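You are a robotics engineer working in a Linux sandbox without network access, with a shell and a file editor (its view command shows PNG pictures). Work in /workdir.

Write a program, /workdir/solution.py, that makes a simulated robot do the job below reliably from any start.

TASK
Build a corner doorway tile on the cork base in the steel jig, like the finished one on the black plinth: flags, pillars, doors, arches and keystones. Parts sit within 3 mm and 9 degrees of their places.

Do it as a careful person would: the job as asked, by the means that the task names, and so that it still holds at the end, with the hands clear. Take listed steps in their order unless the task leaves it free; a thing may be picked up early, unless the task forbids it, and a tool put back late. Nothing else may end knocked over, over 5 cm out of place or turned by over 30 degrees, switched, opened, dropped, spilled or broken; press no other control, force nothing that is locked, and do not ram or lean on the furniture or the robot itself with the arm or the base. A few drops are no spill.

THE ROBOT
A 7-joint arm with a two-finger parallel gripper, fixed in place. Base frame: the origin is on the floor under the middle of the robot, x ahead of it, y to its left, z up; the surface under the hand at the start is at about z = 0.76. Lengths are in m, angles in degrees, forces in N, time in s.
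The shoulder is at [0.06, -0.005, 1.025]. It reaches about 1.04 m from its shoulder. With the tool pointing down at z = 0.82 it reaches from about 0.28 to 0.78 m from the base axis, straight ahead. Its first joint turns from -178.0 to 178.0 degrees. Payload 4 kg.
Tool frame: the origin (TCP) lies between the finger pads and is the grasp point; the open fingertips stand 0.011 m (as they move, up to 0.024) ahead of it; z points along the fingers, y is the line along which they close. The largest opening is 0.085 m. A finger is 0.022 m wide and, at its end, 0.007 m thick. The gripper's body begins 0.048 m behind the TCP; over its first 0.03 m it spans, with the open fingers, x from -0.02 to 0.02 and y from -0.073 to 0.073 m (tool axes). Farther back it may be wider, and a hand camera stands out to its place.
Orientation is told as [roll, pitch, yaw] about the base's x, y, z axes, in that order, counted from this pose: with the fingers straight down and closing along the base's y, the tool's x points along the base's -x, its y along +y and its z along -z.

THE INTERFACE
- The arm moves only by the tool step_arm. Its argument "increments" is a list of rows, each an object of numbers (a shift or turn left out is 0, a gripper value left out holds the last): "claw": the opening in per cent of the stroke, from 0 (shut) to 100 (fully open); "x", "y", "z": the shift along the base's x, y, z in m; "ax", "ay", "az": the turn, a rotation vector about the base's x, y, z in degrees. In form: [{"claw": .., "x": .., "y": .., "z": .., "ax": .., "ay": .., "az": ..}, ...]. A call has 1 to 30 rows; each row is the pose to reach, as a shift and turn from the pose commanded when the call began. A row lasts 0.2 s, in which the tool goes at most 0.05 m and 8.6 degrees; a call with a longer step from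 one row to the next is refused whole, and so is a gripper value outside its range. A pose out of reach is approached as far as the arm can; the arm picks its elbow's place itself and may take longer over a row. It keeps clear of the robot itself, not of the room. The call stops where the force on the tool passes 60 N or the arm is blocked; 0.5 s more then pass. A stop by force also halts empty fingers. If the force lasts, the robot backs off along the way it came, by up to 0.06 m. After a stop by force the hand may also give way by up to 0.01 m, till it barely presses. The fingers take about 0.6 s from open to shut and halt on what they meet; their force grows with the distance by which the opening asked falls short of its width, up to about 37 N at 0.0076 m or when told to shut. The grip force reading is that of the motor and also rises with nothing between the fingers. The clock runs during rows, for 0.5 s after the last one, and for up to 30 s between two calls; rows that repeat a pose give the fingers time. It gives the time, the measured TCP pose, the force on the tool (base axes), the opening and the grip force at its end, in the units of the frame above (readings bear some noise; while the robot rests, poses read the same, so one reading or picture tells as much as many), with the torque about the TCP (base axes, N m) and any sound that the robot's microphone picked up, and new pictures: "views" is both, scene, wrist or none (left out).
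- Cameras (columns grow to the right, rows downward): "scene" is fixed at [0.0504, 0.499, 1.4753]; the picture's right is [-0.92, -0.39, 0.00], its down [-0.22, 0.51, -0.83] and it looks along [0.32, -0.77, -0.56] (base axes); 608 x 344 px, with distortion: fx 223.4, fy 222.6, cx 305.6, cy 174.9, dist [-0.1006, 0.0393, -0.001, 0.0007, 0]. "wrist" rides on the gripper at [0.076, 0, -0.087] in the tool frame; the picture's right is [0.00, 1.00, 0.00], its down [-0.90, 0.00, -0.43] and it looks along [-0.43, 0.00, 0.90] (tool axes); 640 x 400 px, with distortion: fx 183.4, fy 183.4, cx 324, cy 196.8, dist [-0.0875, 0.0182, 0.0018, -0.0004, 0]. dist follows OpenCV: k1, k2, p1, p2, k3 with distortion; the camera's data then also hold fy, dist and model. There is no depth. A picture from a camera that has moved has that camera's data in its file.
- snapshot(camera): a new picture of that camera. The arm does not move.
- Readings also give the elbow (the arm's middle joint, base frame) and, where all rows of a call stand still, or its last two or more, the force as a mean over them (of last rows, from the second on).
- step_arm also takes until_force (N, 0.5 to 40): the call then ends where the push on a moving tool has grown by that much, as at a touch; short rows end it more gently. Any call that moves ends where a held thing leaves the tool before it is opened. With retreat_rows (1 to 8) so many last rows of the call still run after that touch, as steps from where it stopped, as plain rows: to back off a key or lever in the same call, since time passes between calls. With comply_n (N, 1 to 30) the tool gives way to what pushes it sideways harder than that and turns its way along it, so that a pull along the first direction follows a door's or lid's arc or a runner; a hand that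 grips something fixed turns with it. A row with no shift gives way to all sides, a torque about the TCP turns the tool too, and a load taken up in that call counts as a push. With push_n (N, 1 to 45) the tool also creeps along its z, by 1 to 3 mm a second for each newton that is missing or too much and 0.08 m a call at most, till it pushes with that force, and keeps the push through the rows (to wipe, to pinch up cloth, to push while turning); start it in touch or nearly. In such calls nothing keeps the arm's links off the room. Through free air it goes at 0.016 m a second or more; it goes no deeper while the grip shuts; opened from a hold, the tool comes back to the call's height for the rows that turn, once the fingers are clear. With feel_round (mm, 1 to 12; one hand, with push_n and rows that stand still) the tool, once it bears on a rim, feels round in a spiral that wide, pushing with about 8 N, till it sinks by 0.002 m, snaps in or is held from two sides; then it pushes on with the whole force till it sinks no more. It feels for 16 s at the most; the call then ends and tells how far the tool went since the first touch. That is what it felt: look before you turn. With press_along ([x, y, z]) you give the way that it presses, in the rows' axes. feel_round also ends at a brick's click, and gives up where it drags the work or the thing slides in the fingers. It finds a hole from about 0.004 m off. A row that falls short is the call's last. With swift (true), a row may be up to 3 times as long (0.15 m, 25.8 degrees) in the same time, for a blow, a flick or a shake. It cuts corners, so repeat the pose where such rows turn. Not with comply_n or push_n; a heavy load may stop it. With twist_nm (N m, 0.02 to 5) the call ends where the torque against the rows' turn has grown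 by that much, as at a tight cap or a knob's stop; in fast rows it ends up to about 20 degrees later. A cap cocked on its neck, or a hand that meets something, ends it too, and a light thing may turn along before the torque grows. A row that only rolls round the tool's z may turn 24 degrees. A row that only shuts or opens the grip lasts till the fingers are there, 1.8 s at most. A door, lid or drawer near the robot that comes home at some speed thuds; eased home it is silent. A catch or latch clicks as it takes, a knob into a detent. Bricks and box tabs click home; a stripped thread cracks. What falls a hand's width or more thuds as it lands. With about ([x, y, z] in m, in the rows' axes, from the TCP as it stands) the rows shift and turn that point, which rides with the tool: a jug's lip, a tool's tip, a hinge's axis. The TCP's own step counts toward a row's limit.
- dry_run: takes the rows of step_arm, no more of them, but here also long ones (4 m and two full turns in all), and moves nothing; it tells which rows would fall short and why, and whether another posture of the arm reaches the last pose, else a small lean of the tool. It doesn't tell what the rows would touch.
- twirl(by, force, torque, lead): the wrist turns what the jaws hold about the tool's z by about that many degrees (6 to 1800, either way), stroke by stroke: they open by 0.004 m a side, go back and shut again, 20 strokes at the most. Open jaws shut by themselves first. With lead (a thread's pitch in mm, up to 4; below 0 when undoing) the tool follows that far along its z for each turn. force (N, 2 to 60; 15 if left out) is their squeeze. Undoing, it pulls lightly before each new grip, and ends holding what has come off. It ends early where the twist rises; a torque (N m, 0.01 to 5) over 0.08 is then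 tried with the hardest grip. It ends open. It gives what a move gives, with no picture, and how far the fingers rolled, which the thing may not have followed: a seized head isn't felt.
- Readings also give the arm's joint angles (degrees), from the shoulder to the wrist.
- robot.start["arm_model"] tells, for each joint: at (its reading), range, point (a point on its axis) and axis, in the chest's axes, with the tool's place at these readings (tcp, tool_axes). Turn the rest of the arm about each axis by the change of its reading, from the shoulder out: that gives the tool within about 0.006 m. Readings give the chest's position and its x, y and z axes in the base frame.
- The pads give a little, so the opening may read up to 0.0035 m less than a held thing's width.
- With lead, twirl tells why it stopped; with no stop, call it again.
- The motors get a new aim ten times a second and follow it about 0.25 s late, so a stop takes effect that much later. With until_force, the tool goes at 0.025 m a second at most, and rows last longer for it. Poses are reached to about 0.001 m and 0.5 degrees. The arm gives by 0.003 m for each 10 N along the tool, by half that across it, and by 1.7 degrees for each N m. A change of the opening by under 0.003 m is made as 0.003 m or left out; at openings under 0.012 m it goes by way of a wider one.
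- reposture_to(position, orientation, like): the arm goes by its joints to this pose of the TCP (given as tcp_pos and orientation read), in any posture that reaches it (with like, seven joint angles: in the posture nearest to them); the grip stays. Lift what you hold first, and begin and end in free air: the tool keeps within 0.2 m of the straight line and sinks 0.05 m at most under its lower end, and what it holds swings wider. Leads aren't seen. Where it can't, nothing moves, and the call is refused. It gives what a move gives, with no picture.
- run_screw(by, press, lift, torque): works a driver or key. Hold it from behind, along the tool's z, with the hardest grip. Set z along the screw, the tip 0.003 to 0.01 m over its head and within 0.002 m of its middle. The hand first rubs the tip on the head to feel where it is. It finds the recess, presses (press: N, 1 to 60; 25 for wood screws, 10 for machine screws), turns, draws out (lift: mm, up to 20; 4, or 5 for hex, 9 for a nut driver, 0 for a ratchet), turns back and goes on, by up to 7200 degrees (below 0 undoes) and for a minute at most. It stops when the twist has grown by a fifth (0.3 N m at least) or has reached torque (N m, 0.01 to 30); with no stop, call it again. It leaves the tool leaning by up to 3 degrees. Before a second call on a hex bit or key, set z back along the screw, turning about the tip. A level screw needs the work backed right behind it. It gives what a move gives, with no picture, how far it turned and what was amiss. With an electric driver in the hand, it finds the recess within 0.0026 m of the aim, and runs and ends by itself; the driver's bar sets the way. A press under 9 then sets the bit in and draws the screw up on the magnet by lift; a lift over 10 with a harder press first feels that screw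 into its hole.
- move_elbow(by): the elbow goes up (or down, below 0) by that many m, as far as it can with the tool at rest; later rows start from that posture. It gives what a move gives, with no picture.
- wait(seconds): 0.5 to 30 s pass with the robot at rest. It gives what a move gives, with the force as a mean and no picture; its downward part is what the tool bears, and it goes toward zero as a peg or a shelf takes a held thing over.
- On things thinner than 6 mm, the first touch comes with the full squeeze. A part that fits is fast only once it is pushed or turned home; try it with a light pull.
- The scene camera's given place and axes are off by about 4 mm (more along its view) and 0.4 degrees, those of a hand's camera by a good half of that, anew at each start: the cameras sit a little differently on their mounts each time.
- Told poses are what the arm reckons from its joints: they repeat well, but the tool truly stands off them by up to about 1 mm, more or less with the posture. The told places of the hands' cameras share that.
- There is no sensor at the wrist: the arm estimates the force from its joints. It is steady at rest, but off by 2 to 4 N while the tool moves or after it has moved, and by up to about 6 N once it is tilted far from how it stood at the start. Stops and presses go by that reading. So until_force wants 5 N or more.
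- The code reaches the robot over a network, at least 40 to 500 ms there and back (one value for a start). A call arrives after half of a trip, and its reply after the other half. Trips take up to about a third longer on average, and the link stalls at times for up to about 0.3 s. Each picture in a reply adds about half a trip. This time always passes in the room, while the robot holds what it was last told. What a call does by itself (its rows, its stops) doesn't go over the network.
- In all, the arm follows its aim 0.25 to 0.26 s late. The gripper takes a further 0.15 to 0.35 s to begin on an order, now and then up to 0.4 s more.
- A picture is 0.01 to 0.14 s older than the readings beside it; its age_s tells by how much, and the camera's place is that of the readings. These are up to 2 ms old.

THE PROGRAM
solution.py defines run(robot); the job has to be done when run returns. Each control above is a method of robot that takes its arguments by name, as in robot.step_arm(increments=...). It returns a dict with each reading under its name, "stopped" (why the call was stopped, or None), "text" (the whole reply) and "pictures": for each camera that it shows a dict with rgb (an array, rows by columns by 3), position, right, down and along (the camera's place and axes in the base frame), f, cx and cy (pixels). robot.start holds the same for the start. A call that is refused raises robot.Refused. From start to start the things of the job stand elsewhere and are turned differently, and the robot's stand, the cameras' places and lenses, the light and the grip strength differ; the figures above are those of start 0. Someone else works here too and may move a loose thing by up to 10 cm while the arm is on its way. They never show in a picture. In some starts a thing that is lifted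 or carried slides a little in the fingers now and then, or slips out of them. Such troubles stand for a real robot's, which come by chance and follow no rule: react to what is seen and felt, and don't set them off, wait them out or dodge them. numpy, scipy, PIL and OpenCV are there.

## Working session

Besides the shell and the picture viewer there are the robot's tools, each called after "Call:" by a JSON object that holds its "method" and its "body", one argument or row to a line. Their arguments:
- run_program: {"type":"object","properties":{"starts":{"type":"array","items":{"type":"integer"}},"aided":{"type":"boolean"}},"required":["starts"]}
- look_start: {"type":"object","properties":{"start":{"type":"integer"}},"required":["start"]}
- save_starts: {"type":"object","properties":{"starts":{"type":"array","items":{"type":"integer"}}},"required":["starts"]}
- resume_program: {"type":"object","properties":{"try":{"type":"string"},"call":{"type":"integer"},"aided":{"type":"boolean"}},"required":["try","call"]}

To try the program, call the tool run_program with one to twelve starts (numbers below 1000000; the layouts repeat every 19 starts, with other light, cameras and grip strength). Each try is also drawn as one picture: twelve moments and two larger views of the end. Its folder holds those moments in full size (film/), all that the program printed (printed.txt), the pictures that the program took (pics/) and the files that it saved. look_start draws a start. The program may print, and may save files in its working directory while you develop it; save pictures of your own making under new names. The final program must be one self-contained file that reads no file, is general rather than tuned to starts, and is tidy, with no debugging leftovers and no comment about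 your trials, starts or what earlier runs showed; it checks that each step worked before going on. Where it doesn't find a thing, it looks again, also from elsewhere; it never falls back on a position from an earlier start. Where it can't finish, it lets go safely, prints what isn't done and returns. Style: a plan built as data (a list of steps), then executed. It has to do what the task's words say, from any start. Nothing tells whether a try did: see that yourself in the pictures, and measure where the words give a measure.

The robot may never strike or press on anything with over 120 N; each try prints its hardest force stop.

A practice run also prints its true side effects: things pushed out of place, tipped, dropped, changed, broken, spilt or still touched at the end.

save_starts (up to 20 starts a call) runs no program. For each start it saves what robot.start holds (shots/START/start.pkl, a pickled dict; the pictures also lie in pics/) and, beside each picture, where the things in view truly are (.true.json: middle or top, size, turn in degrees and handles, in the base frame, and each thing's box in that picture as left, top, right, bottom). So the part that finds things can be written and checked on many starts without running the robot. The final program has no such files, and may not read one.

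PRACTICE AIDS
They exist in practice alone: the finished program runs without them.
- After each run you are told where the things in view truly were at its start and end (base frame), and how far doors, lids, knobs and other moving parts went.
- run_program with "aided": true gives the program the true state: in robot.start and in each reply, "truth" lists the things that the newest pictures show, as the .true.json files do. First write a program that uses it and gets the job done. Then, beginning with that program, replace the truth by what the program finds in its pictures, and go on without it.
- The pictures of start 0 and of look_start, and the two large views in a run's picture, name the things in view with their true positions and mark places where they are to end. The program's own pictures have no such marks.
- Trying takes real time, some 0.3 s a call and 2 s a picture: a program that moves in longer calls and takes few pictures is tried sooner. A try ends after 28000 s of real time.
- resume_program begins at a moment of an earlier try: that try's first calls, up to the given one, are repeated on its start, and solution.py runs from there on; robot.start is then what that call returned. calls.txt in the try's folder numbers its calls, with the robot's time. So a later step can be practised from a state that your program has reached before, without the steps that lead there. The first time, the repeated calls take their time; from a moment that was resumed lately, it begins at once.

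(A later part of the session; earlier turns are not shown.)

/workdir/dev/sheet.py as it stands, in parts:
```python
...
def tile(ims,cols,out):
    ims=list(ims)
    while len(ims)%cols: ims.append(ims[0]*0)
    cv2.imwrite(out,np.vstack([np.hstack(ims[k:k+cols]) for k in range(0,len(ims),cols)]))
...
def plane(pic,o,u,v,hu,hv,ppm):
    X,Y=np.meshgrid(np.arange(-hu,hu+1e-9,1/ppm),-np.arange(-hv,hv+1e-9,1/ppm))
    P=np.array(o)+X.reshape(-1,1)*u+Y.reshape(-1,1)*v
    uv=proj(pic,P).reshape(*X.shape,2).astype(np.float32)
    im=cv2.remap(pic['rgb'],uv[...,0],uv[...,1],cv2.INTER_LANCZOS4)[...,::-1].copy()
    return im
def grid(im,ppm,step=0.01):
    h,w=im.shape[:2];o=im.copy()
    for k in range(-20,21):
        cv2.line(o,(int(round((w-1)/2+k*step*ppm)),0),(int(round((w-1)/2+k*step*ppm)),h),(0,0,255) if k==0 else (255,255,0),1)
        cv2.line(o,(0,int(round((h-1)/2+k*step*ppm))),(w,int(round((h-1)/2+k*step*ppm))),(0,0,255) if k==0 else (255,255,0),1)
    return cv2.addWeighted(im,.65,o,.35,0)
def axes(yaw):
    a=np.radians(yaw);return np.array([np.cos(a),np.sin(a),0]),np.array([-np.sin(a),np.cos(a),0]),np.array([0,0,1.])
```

View /tmp/b.png

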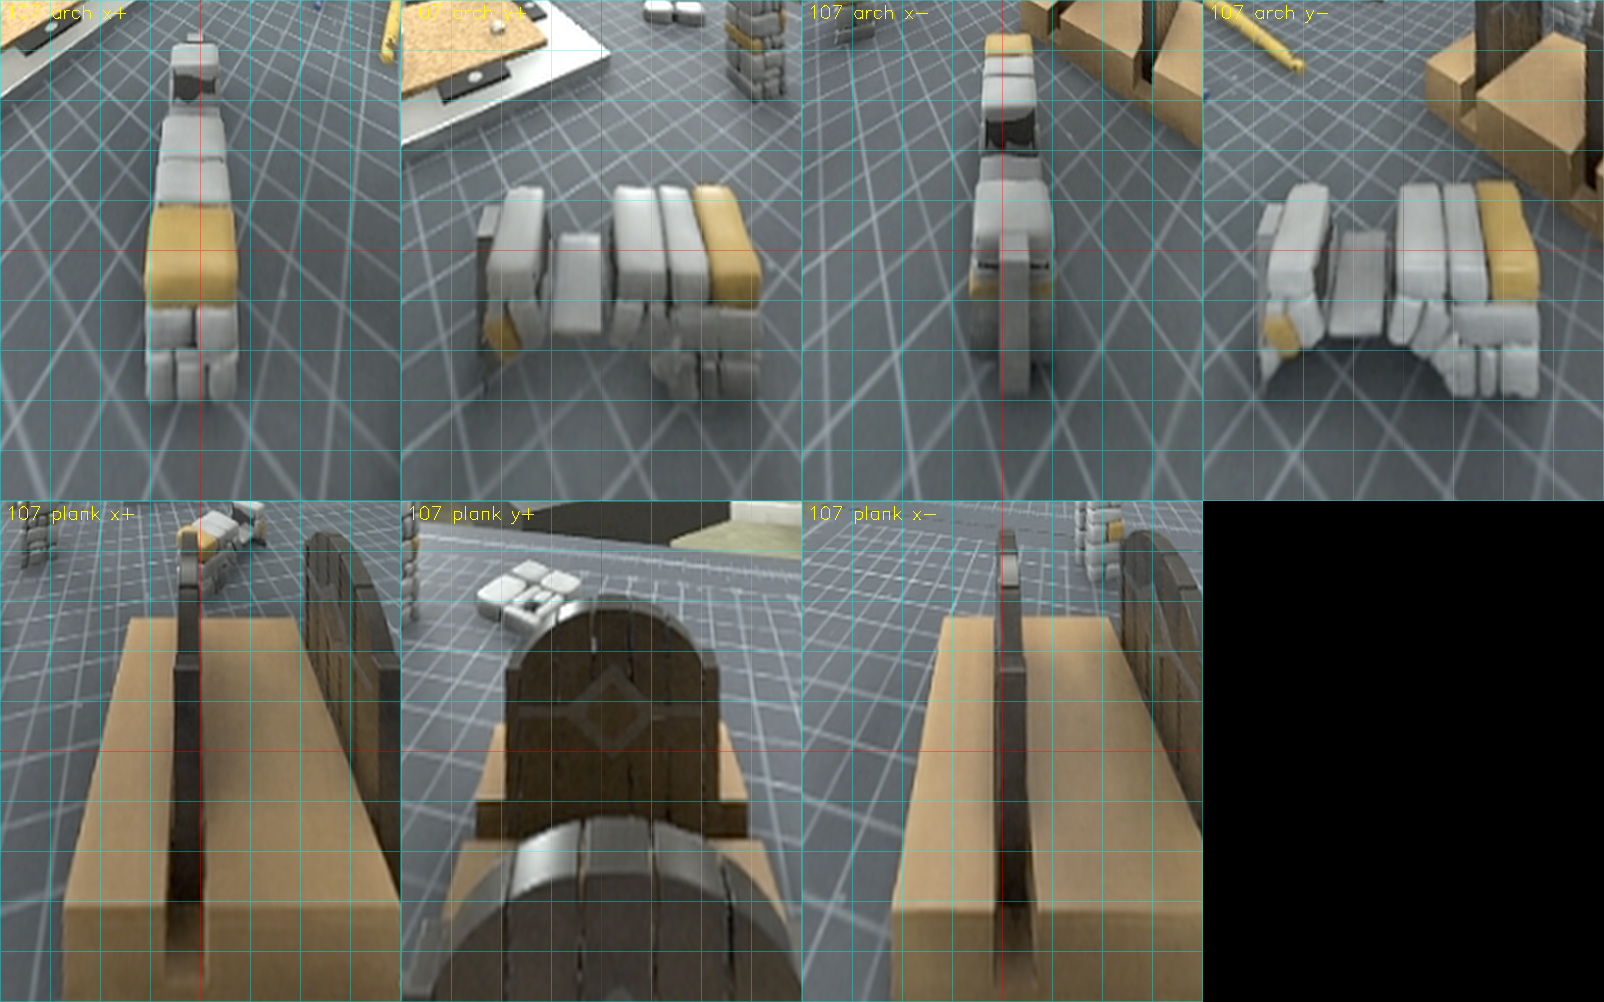

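View /tmp/a.png

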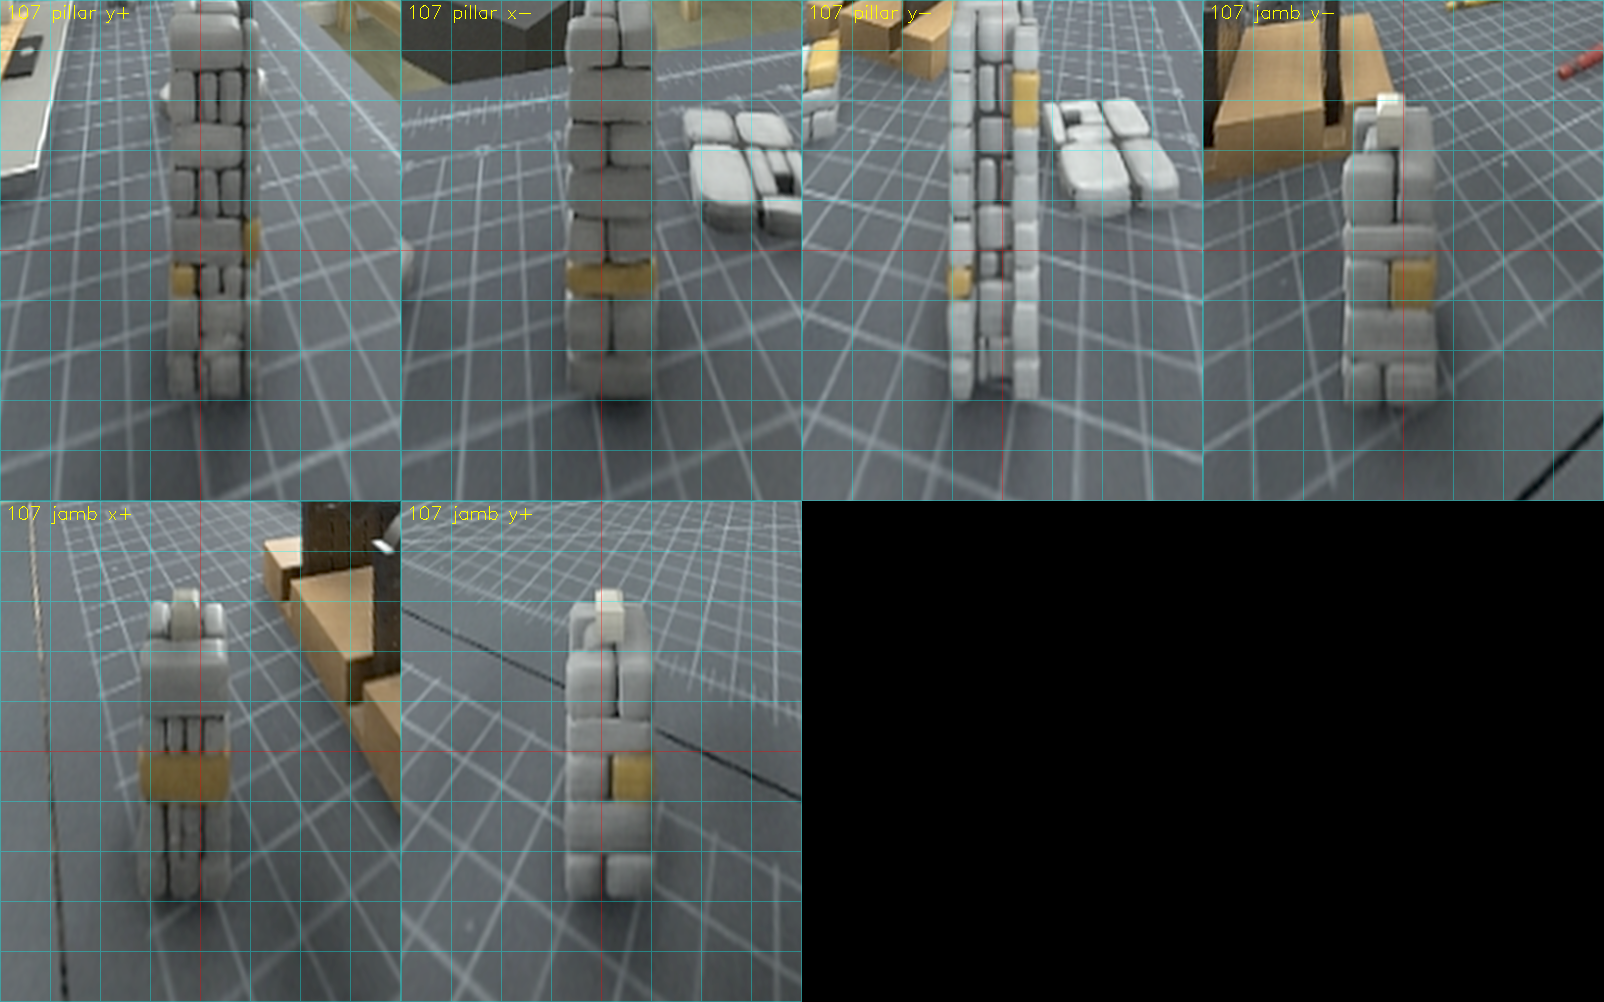

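```bash
cd /workdir && cat > /tmp/v.py <<'E'
import sys; sys.path.insert(0,'dev')
from sheet import *
S={}
ims=[]
for run in ('012_start107','012_start101','012_start112','012_start114'):
    log=pickle.load(open(f'runs/{run}/log.pkl','rb'))
    for l in log:
        for t in l['truth']: S[t['name']]=t['size'],t['foot_top_z']
    print(run,[int(np.median(l['pic']['rgb'][340:395,290:350])) for l in log][:24])
    for l in log:
        if l['tag'] in('calib 45','calib 90'):
            j=[t for l2 in log for t in l2['truth'] if t['name']=='steel tile jig'][0]
            ims.append(grid(plane(l['pic'],j['centre'][:2]+[0.772],*axes(j['yaw'])[:2],0.07,0.07,3400),3400))
print(S)
tile(ims,4,'/tmp/a.png')
E
python3 /tmp/v.py
```

```text
012_start107 [28, 29, 26, 29, 46, 56, 25, 26, 28, 30, 26, 26, 28, 29, 28, 29, 27, 30, 31, 26, 23, 24, 23, 24]
012_start101 [34, 25, 28, 28, 66, 71, 33, 35, 30, 27, 29, 29, 29, 30, 29, 32, 32, 31, 34, 27, 28, 27, 34, 33]
012_start112 [44, 24, 24, 25, 51, 53, 22, 24, 28, 24, 22, 27, 21, 26, 22, 22, 25, 24, 27, 24, 23, 20, 22, 23]
012_start114 [33, 31, 32, 29, 54, 57, 31, 30, 29, 32, 31, 28, 31, 33, 30, 29, 31, 31, 28, 31, 30, 29, 28, 30]
{'holed floor flag': ([0.037, 0.037, 0.009], [0.76, 0.769]), 'plain floor flag': ([0.037, 0.037, 0.009], [0.76, 0.769]), 'corner pillar': ([0.019, 0.019, 0.076], [0.76, 0.836]), 'door jamb': ([0.019, 0.019, 0.056], [0.76, 0.816]), 'plank door': ([0.044, 0.006, 0.06], [0.765, 0.825]), 'stone arch': ([0.06, 0.019, 0.028], [0.76, 0.788]), 'ochre keystone': ([0.018, 0.021, 0.017], [0.76, 0.777]), 'steel tile jig': ([0.12, 0.12, 0.033], [0.76, 0.793]), 'rough plaster cast': ([0.102, 0.076, 0.013], [0.76, 0.773]), 'finished sample tile': ([0.104, 0.104, 0.115], [0.76, 0.875]), 'slotted parts holder': ([0.06, 0.086, 0.019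], [0.76, 0.779]), 'stirring rod': ([0.25, 0.007, 0.007], [0.76, 0.767]), 'plaster mixing bowl': ([0.104, 0.101, 0.061], [0.76, 0.821]), 'open tile box': ([0.125, 0.125, 0.035], [0.76, 0.795]), 'single doorway tile': ([0.051, 0.051, 0.059], [0.76, 0.819]), 'red basecoat brush': ([0.185, 0.009, 0.009], [0.758, 0.77]), 'grey floor tile': ([0.051, 0.051, 0.009], [0.76, 0.769]), 'yellow stippling brush': ([0.185, 0.01, 0.01], [0.758, 0.77]), 'basing gravel tub': ([0.066, 0.064, 0.065], [0.76, 0.825]), 'primed floor tile': ([0.051, 0.051, 0.009], [0.76, 0.769])}
```

View /tmp/a.png

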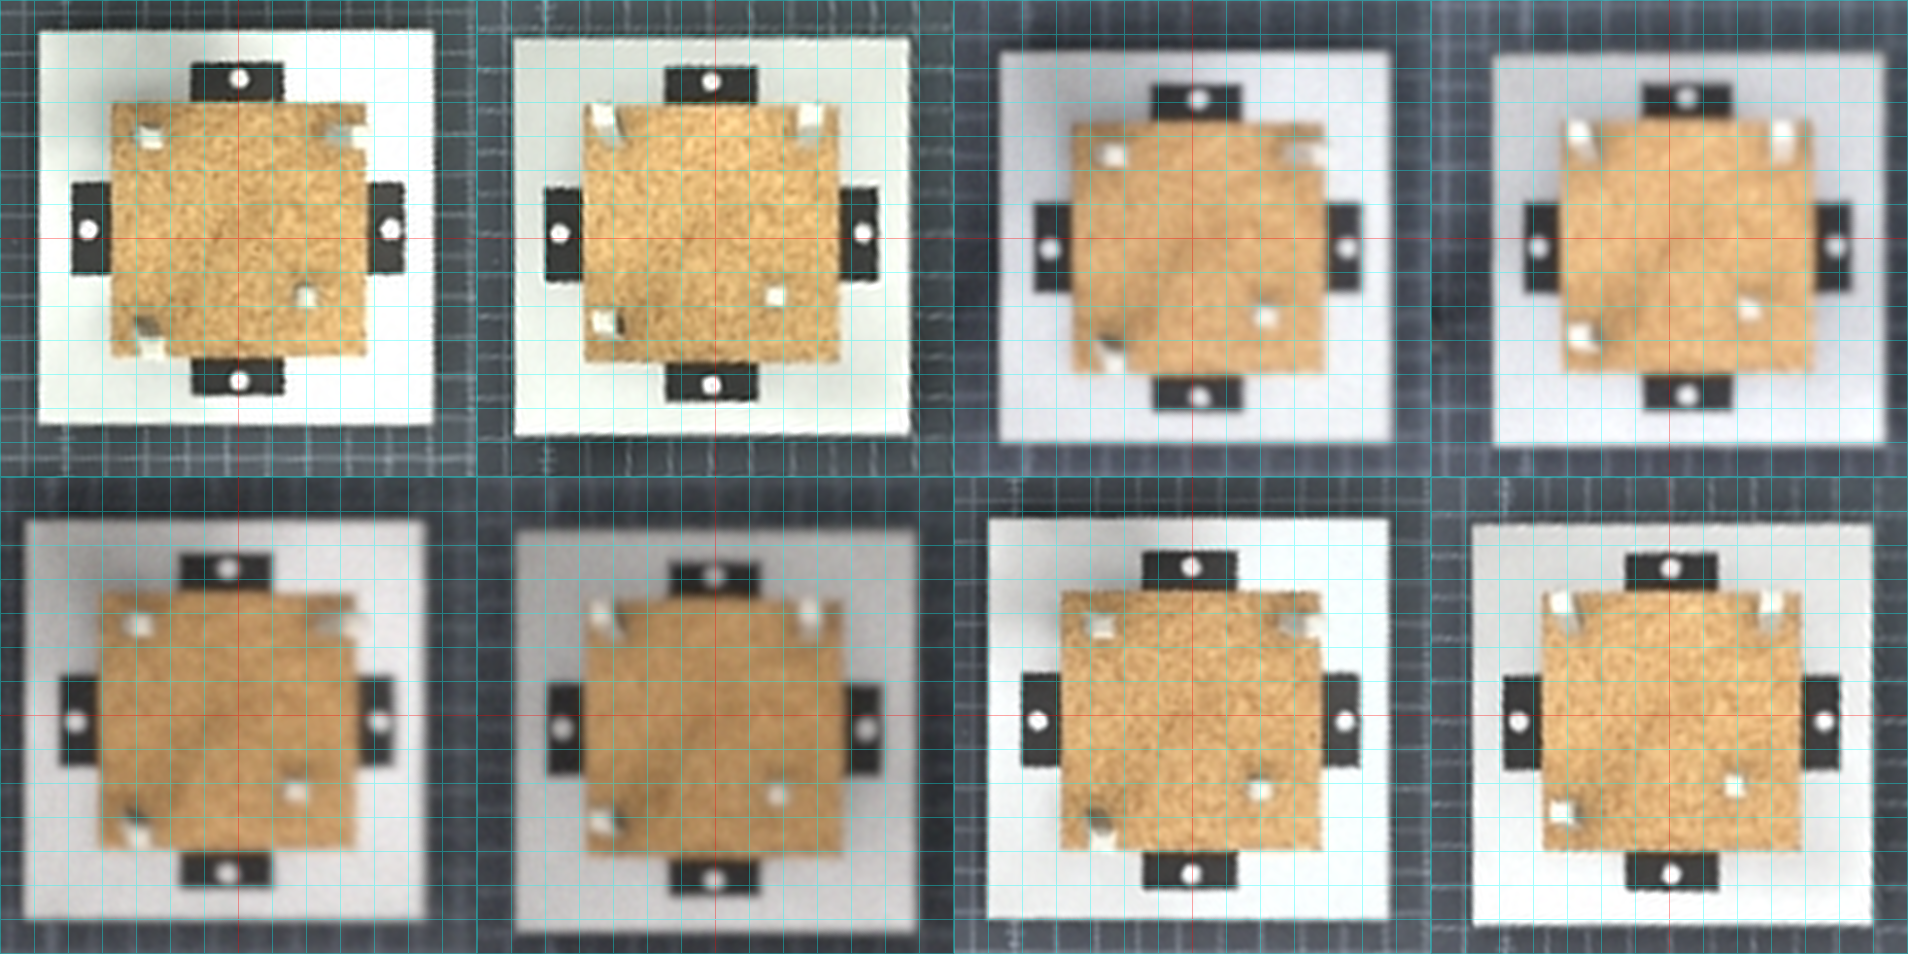

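```bash
cd /workdir && cat > /tmp/v.py <<'E'
import sys; sys.path.insert(0,'dev')
from sheet import *
ims=[]
for run,k in (('012_start107',11),('012_start101',12),('012_start112',14),('012_start114',17),('011_start100',10)):
    l=pickle.load(open(f'runs/{run}/log.pkl','rb'))[k]
    im=l['pic']['rgb'][:260].astype(np.float32)
    px=cv2.GaussianBlur(im,(0,0),1.5)[:222:3,::3].reshape(-1,3); px=px[(px[:,2]>=px[:,0]*.98)]
    m=np.median(px,0)
    for _ in range(3):
        q=px/m; y=q.mean(1); m=np.median(px[(np.abs(y-1)<.3)&(np.abs(q-y[:,None]).max(1)<.06)],0)
    print(m)
    q=im/m; y=q.mean(2); b=cv2.GaussianBlur(q,(0,0),1.2); d=(b[...,0]-b[...,2])/b.mean(2); g=(2*b[...,1]-b[...,0]-b[...,2])/b.mean(2)/2
    yo=cv2.morphologyEx(y,cv2.MORPH_OPEN,np.ones((3,3)))
    gr=lambda a: cv2.applyColorMap(np.clip(a*255,0,255).astype(np.uint8),cv2.COLORMAP_TURBO)
    ims+=[l['pic']['rgb'][:260,:,::-1],gr(np.log(yo)/2+.5),gr(d*2.5+.4)]
tile(ims,3,'/tmp/a.png')
E
python3 /tmp/v.py
```

```text
[82.79902  91.01     95.658775]
[ 92.91127   99.6337   112.257324]
[72.10092 75.97417 83.30592]
[ 91.12492   97.179306 105.60514 ]
[106.11856 116.6644  128.00989]
```

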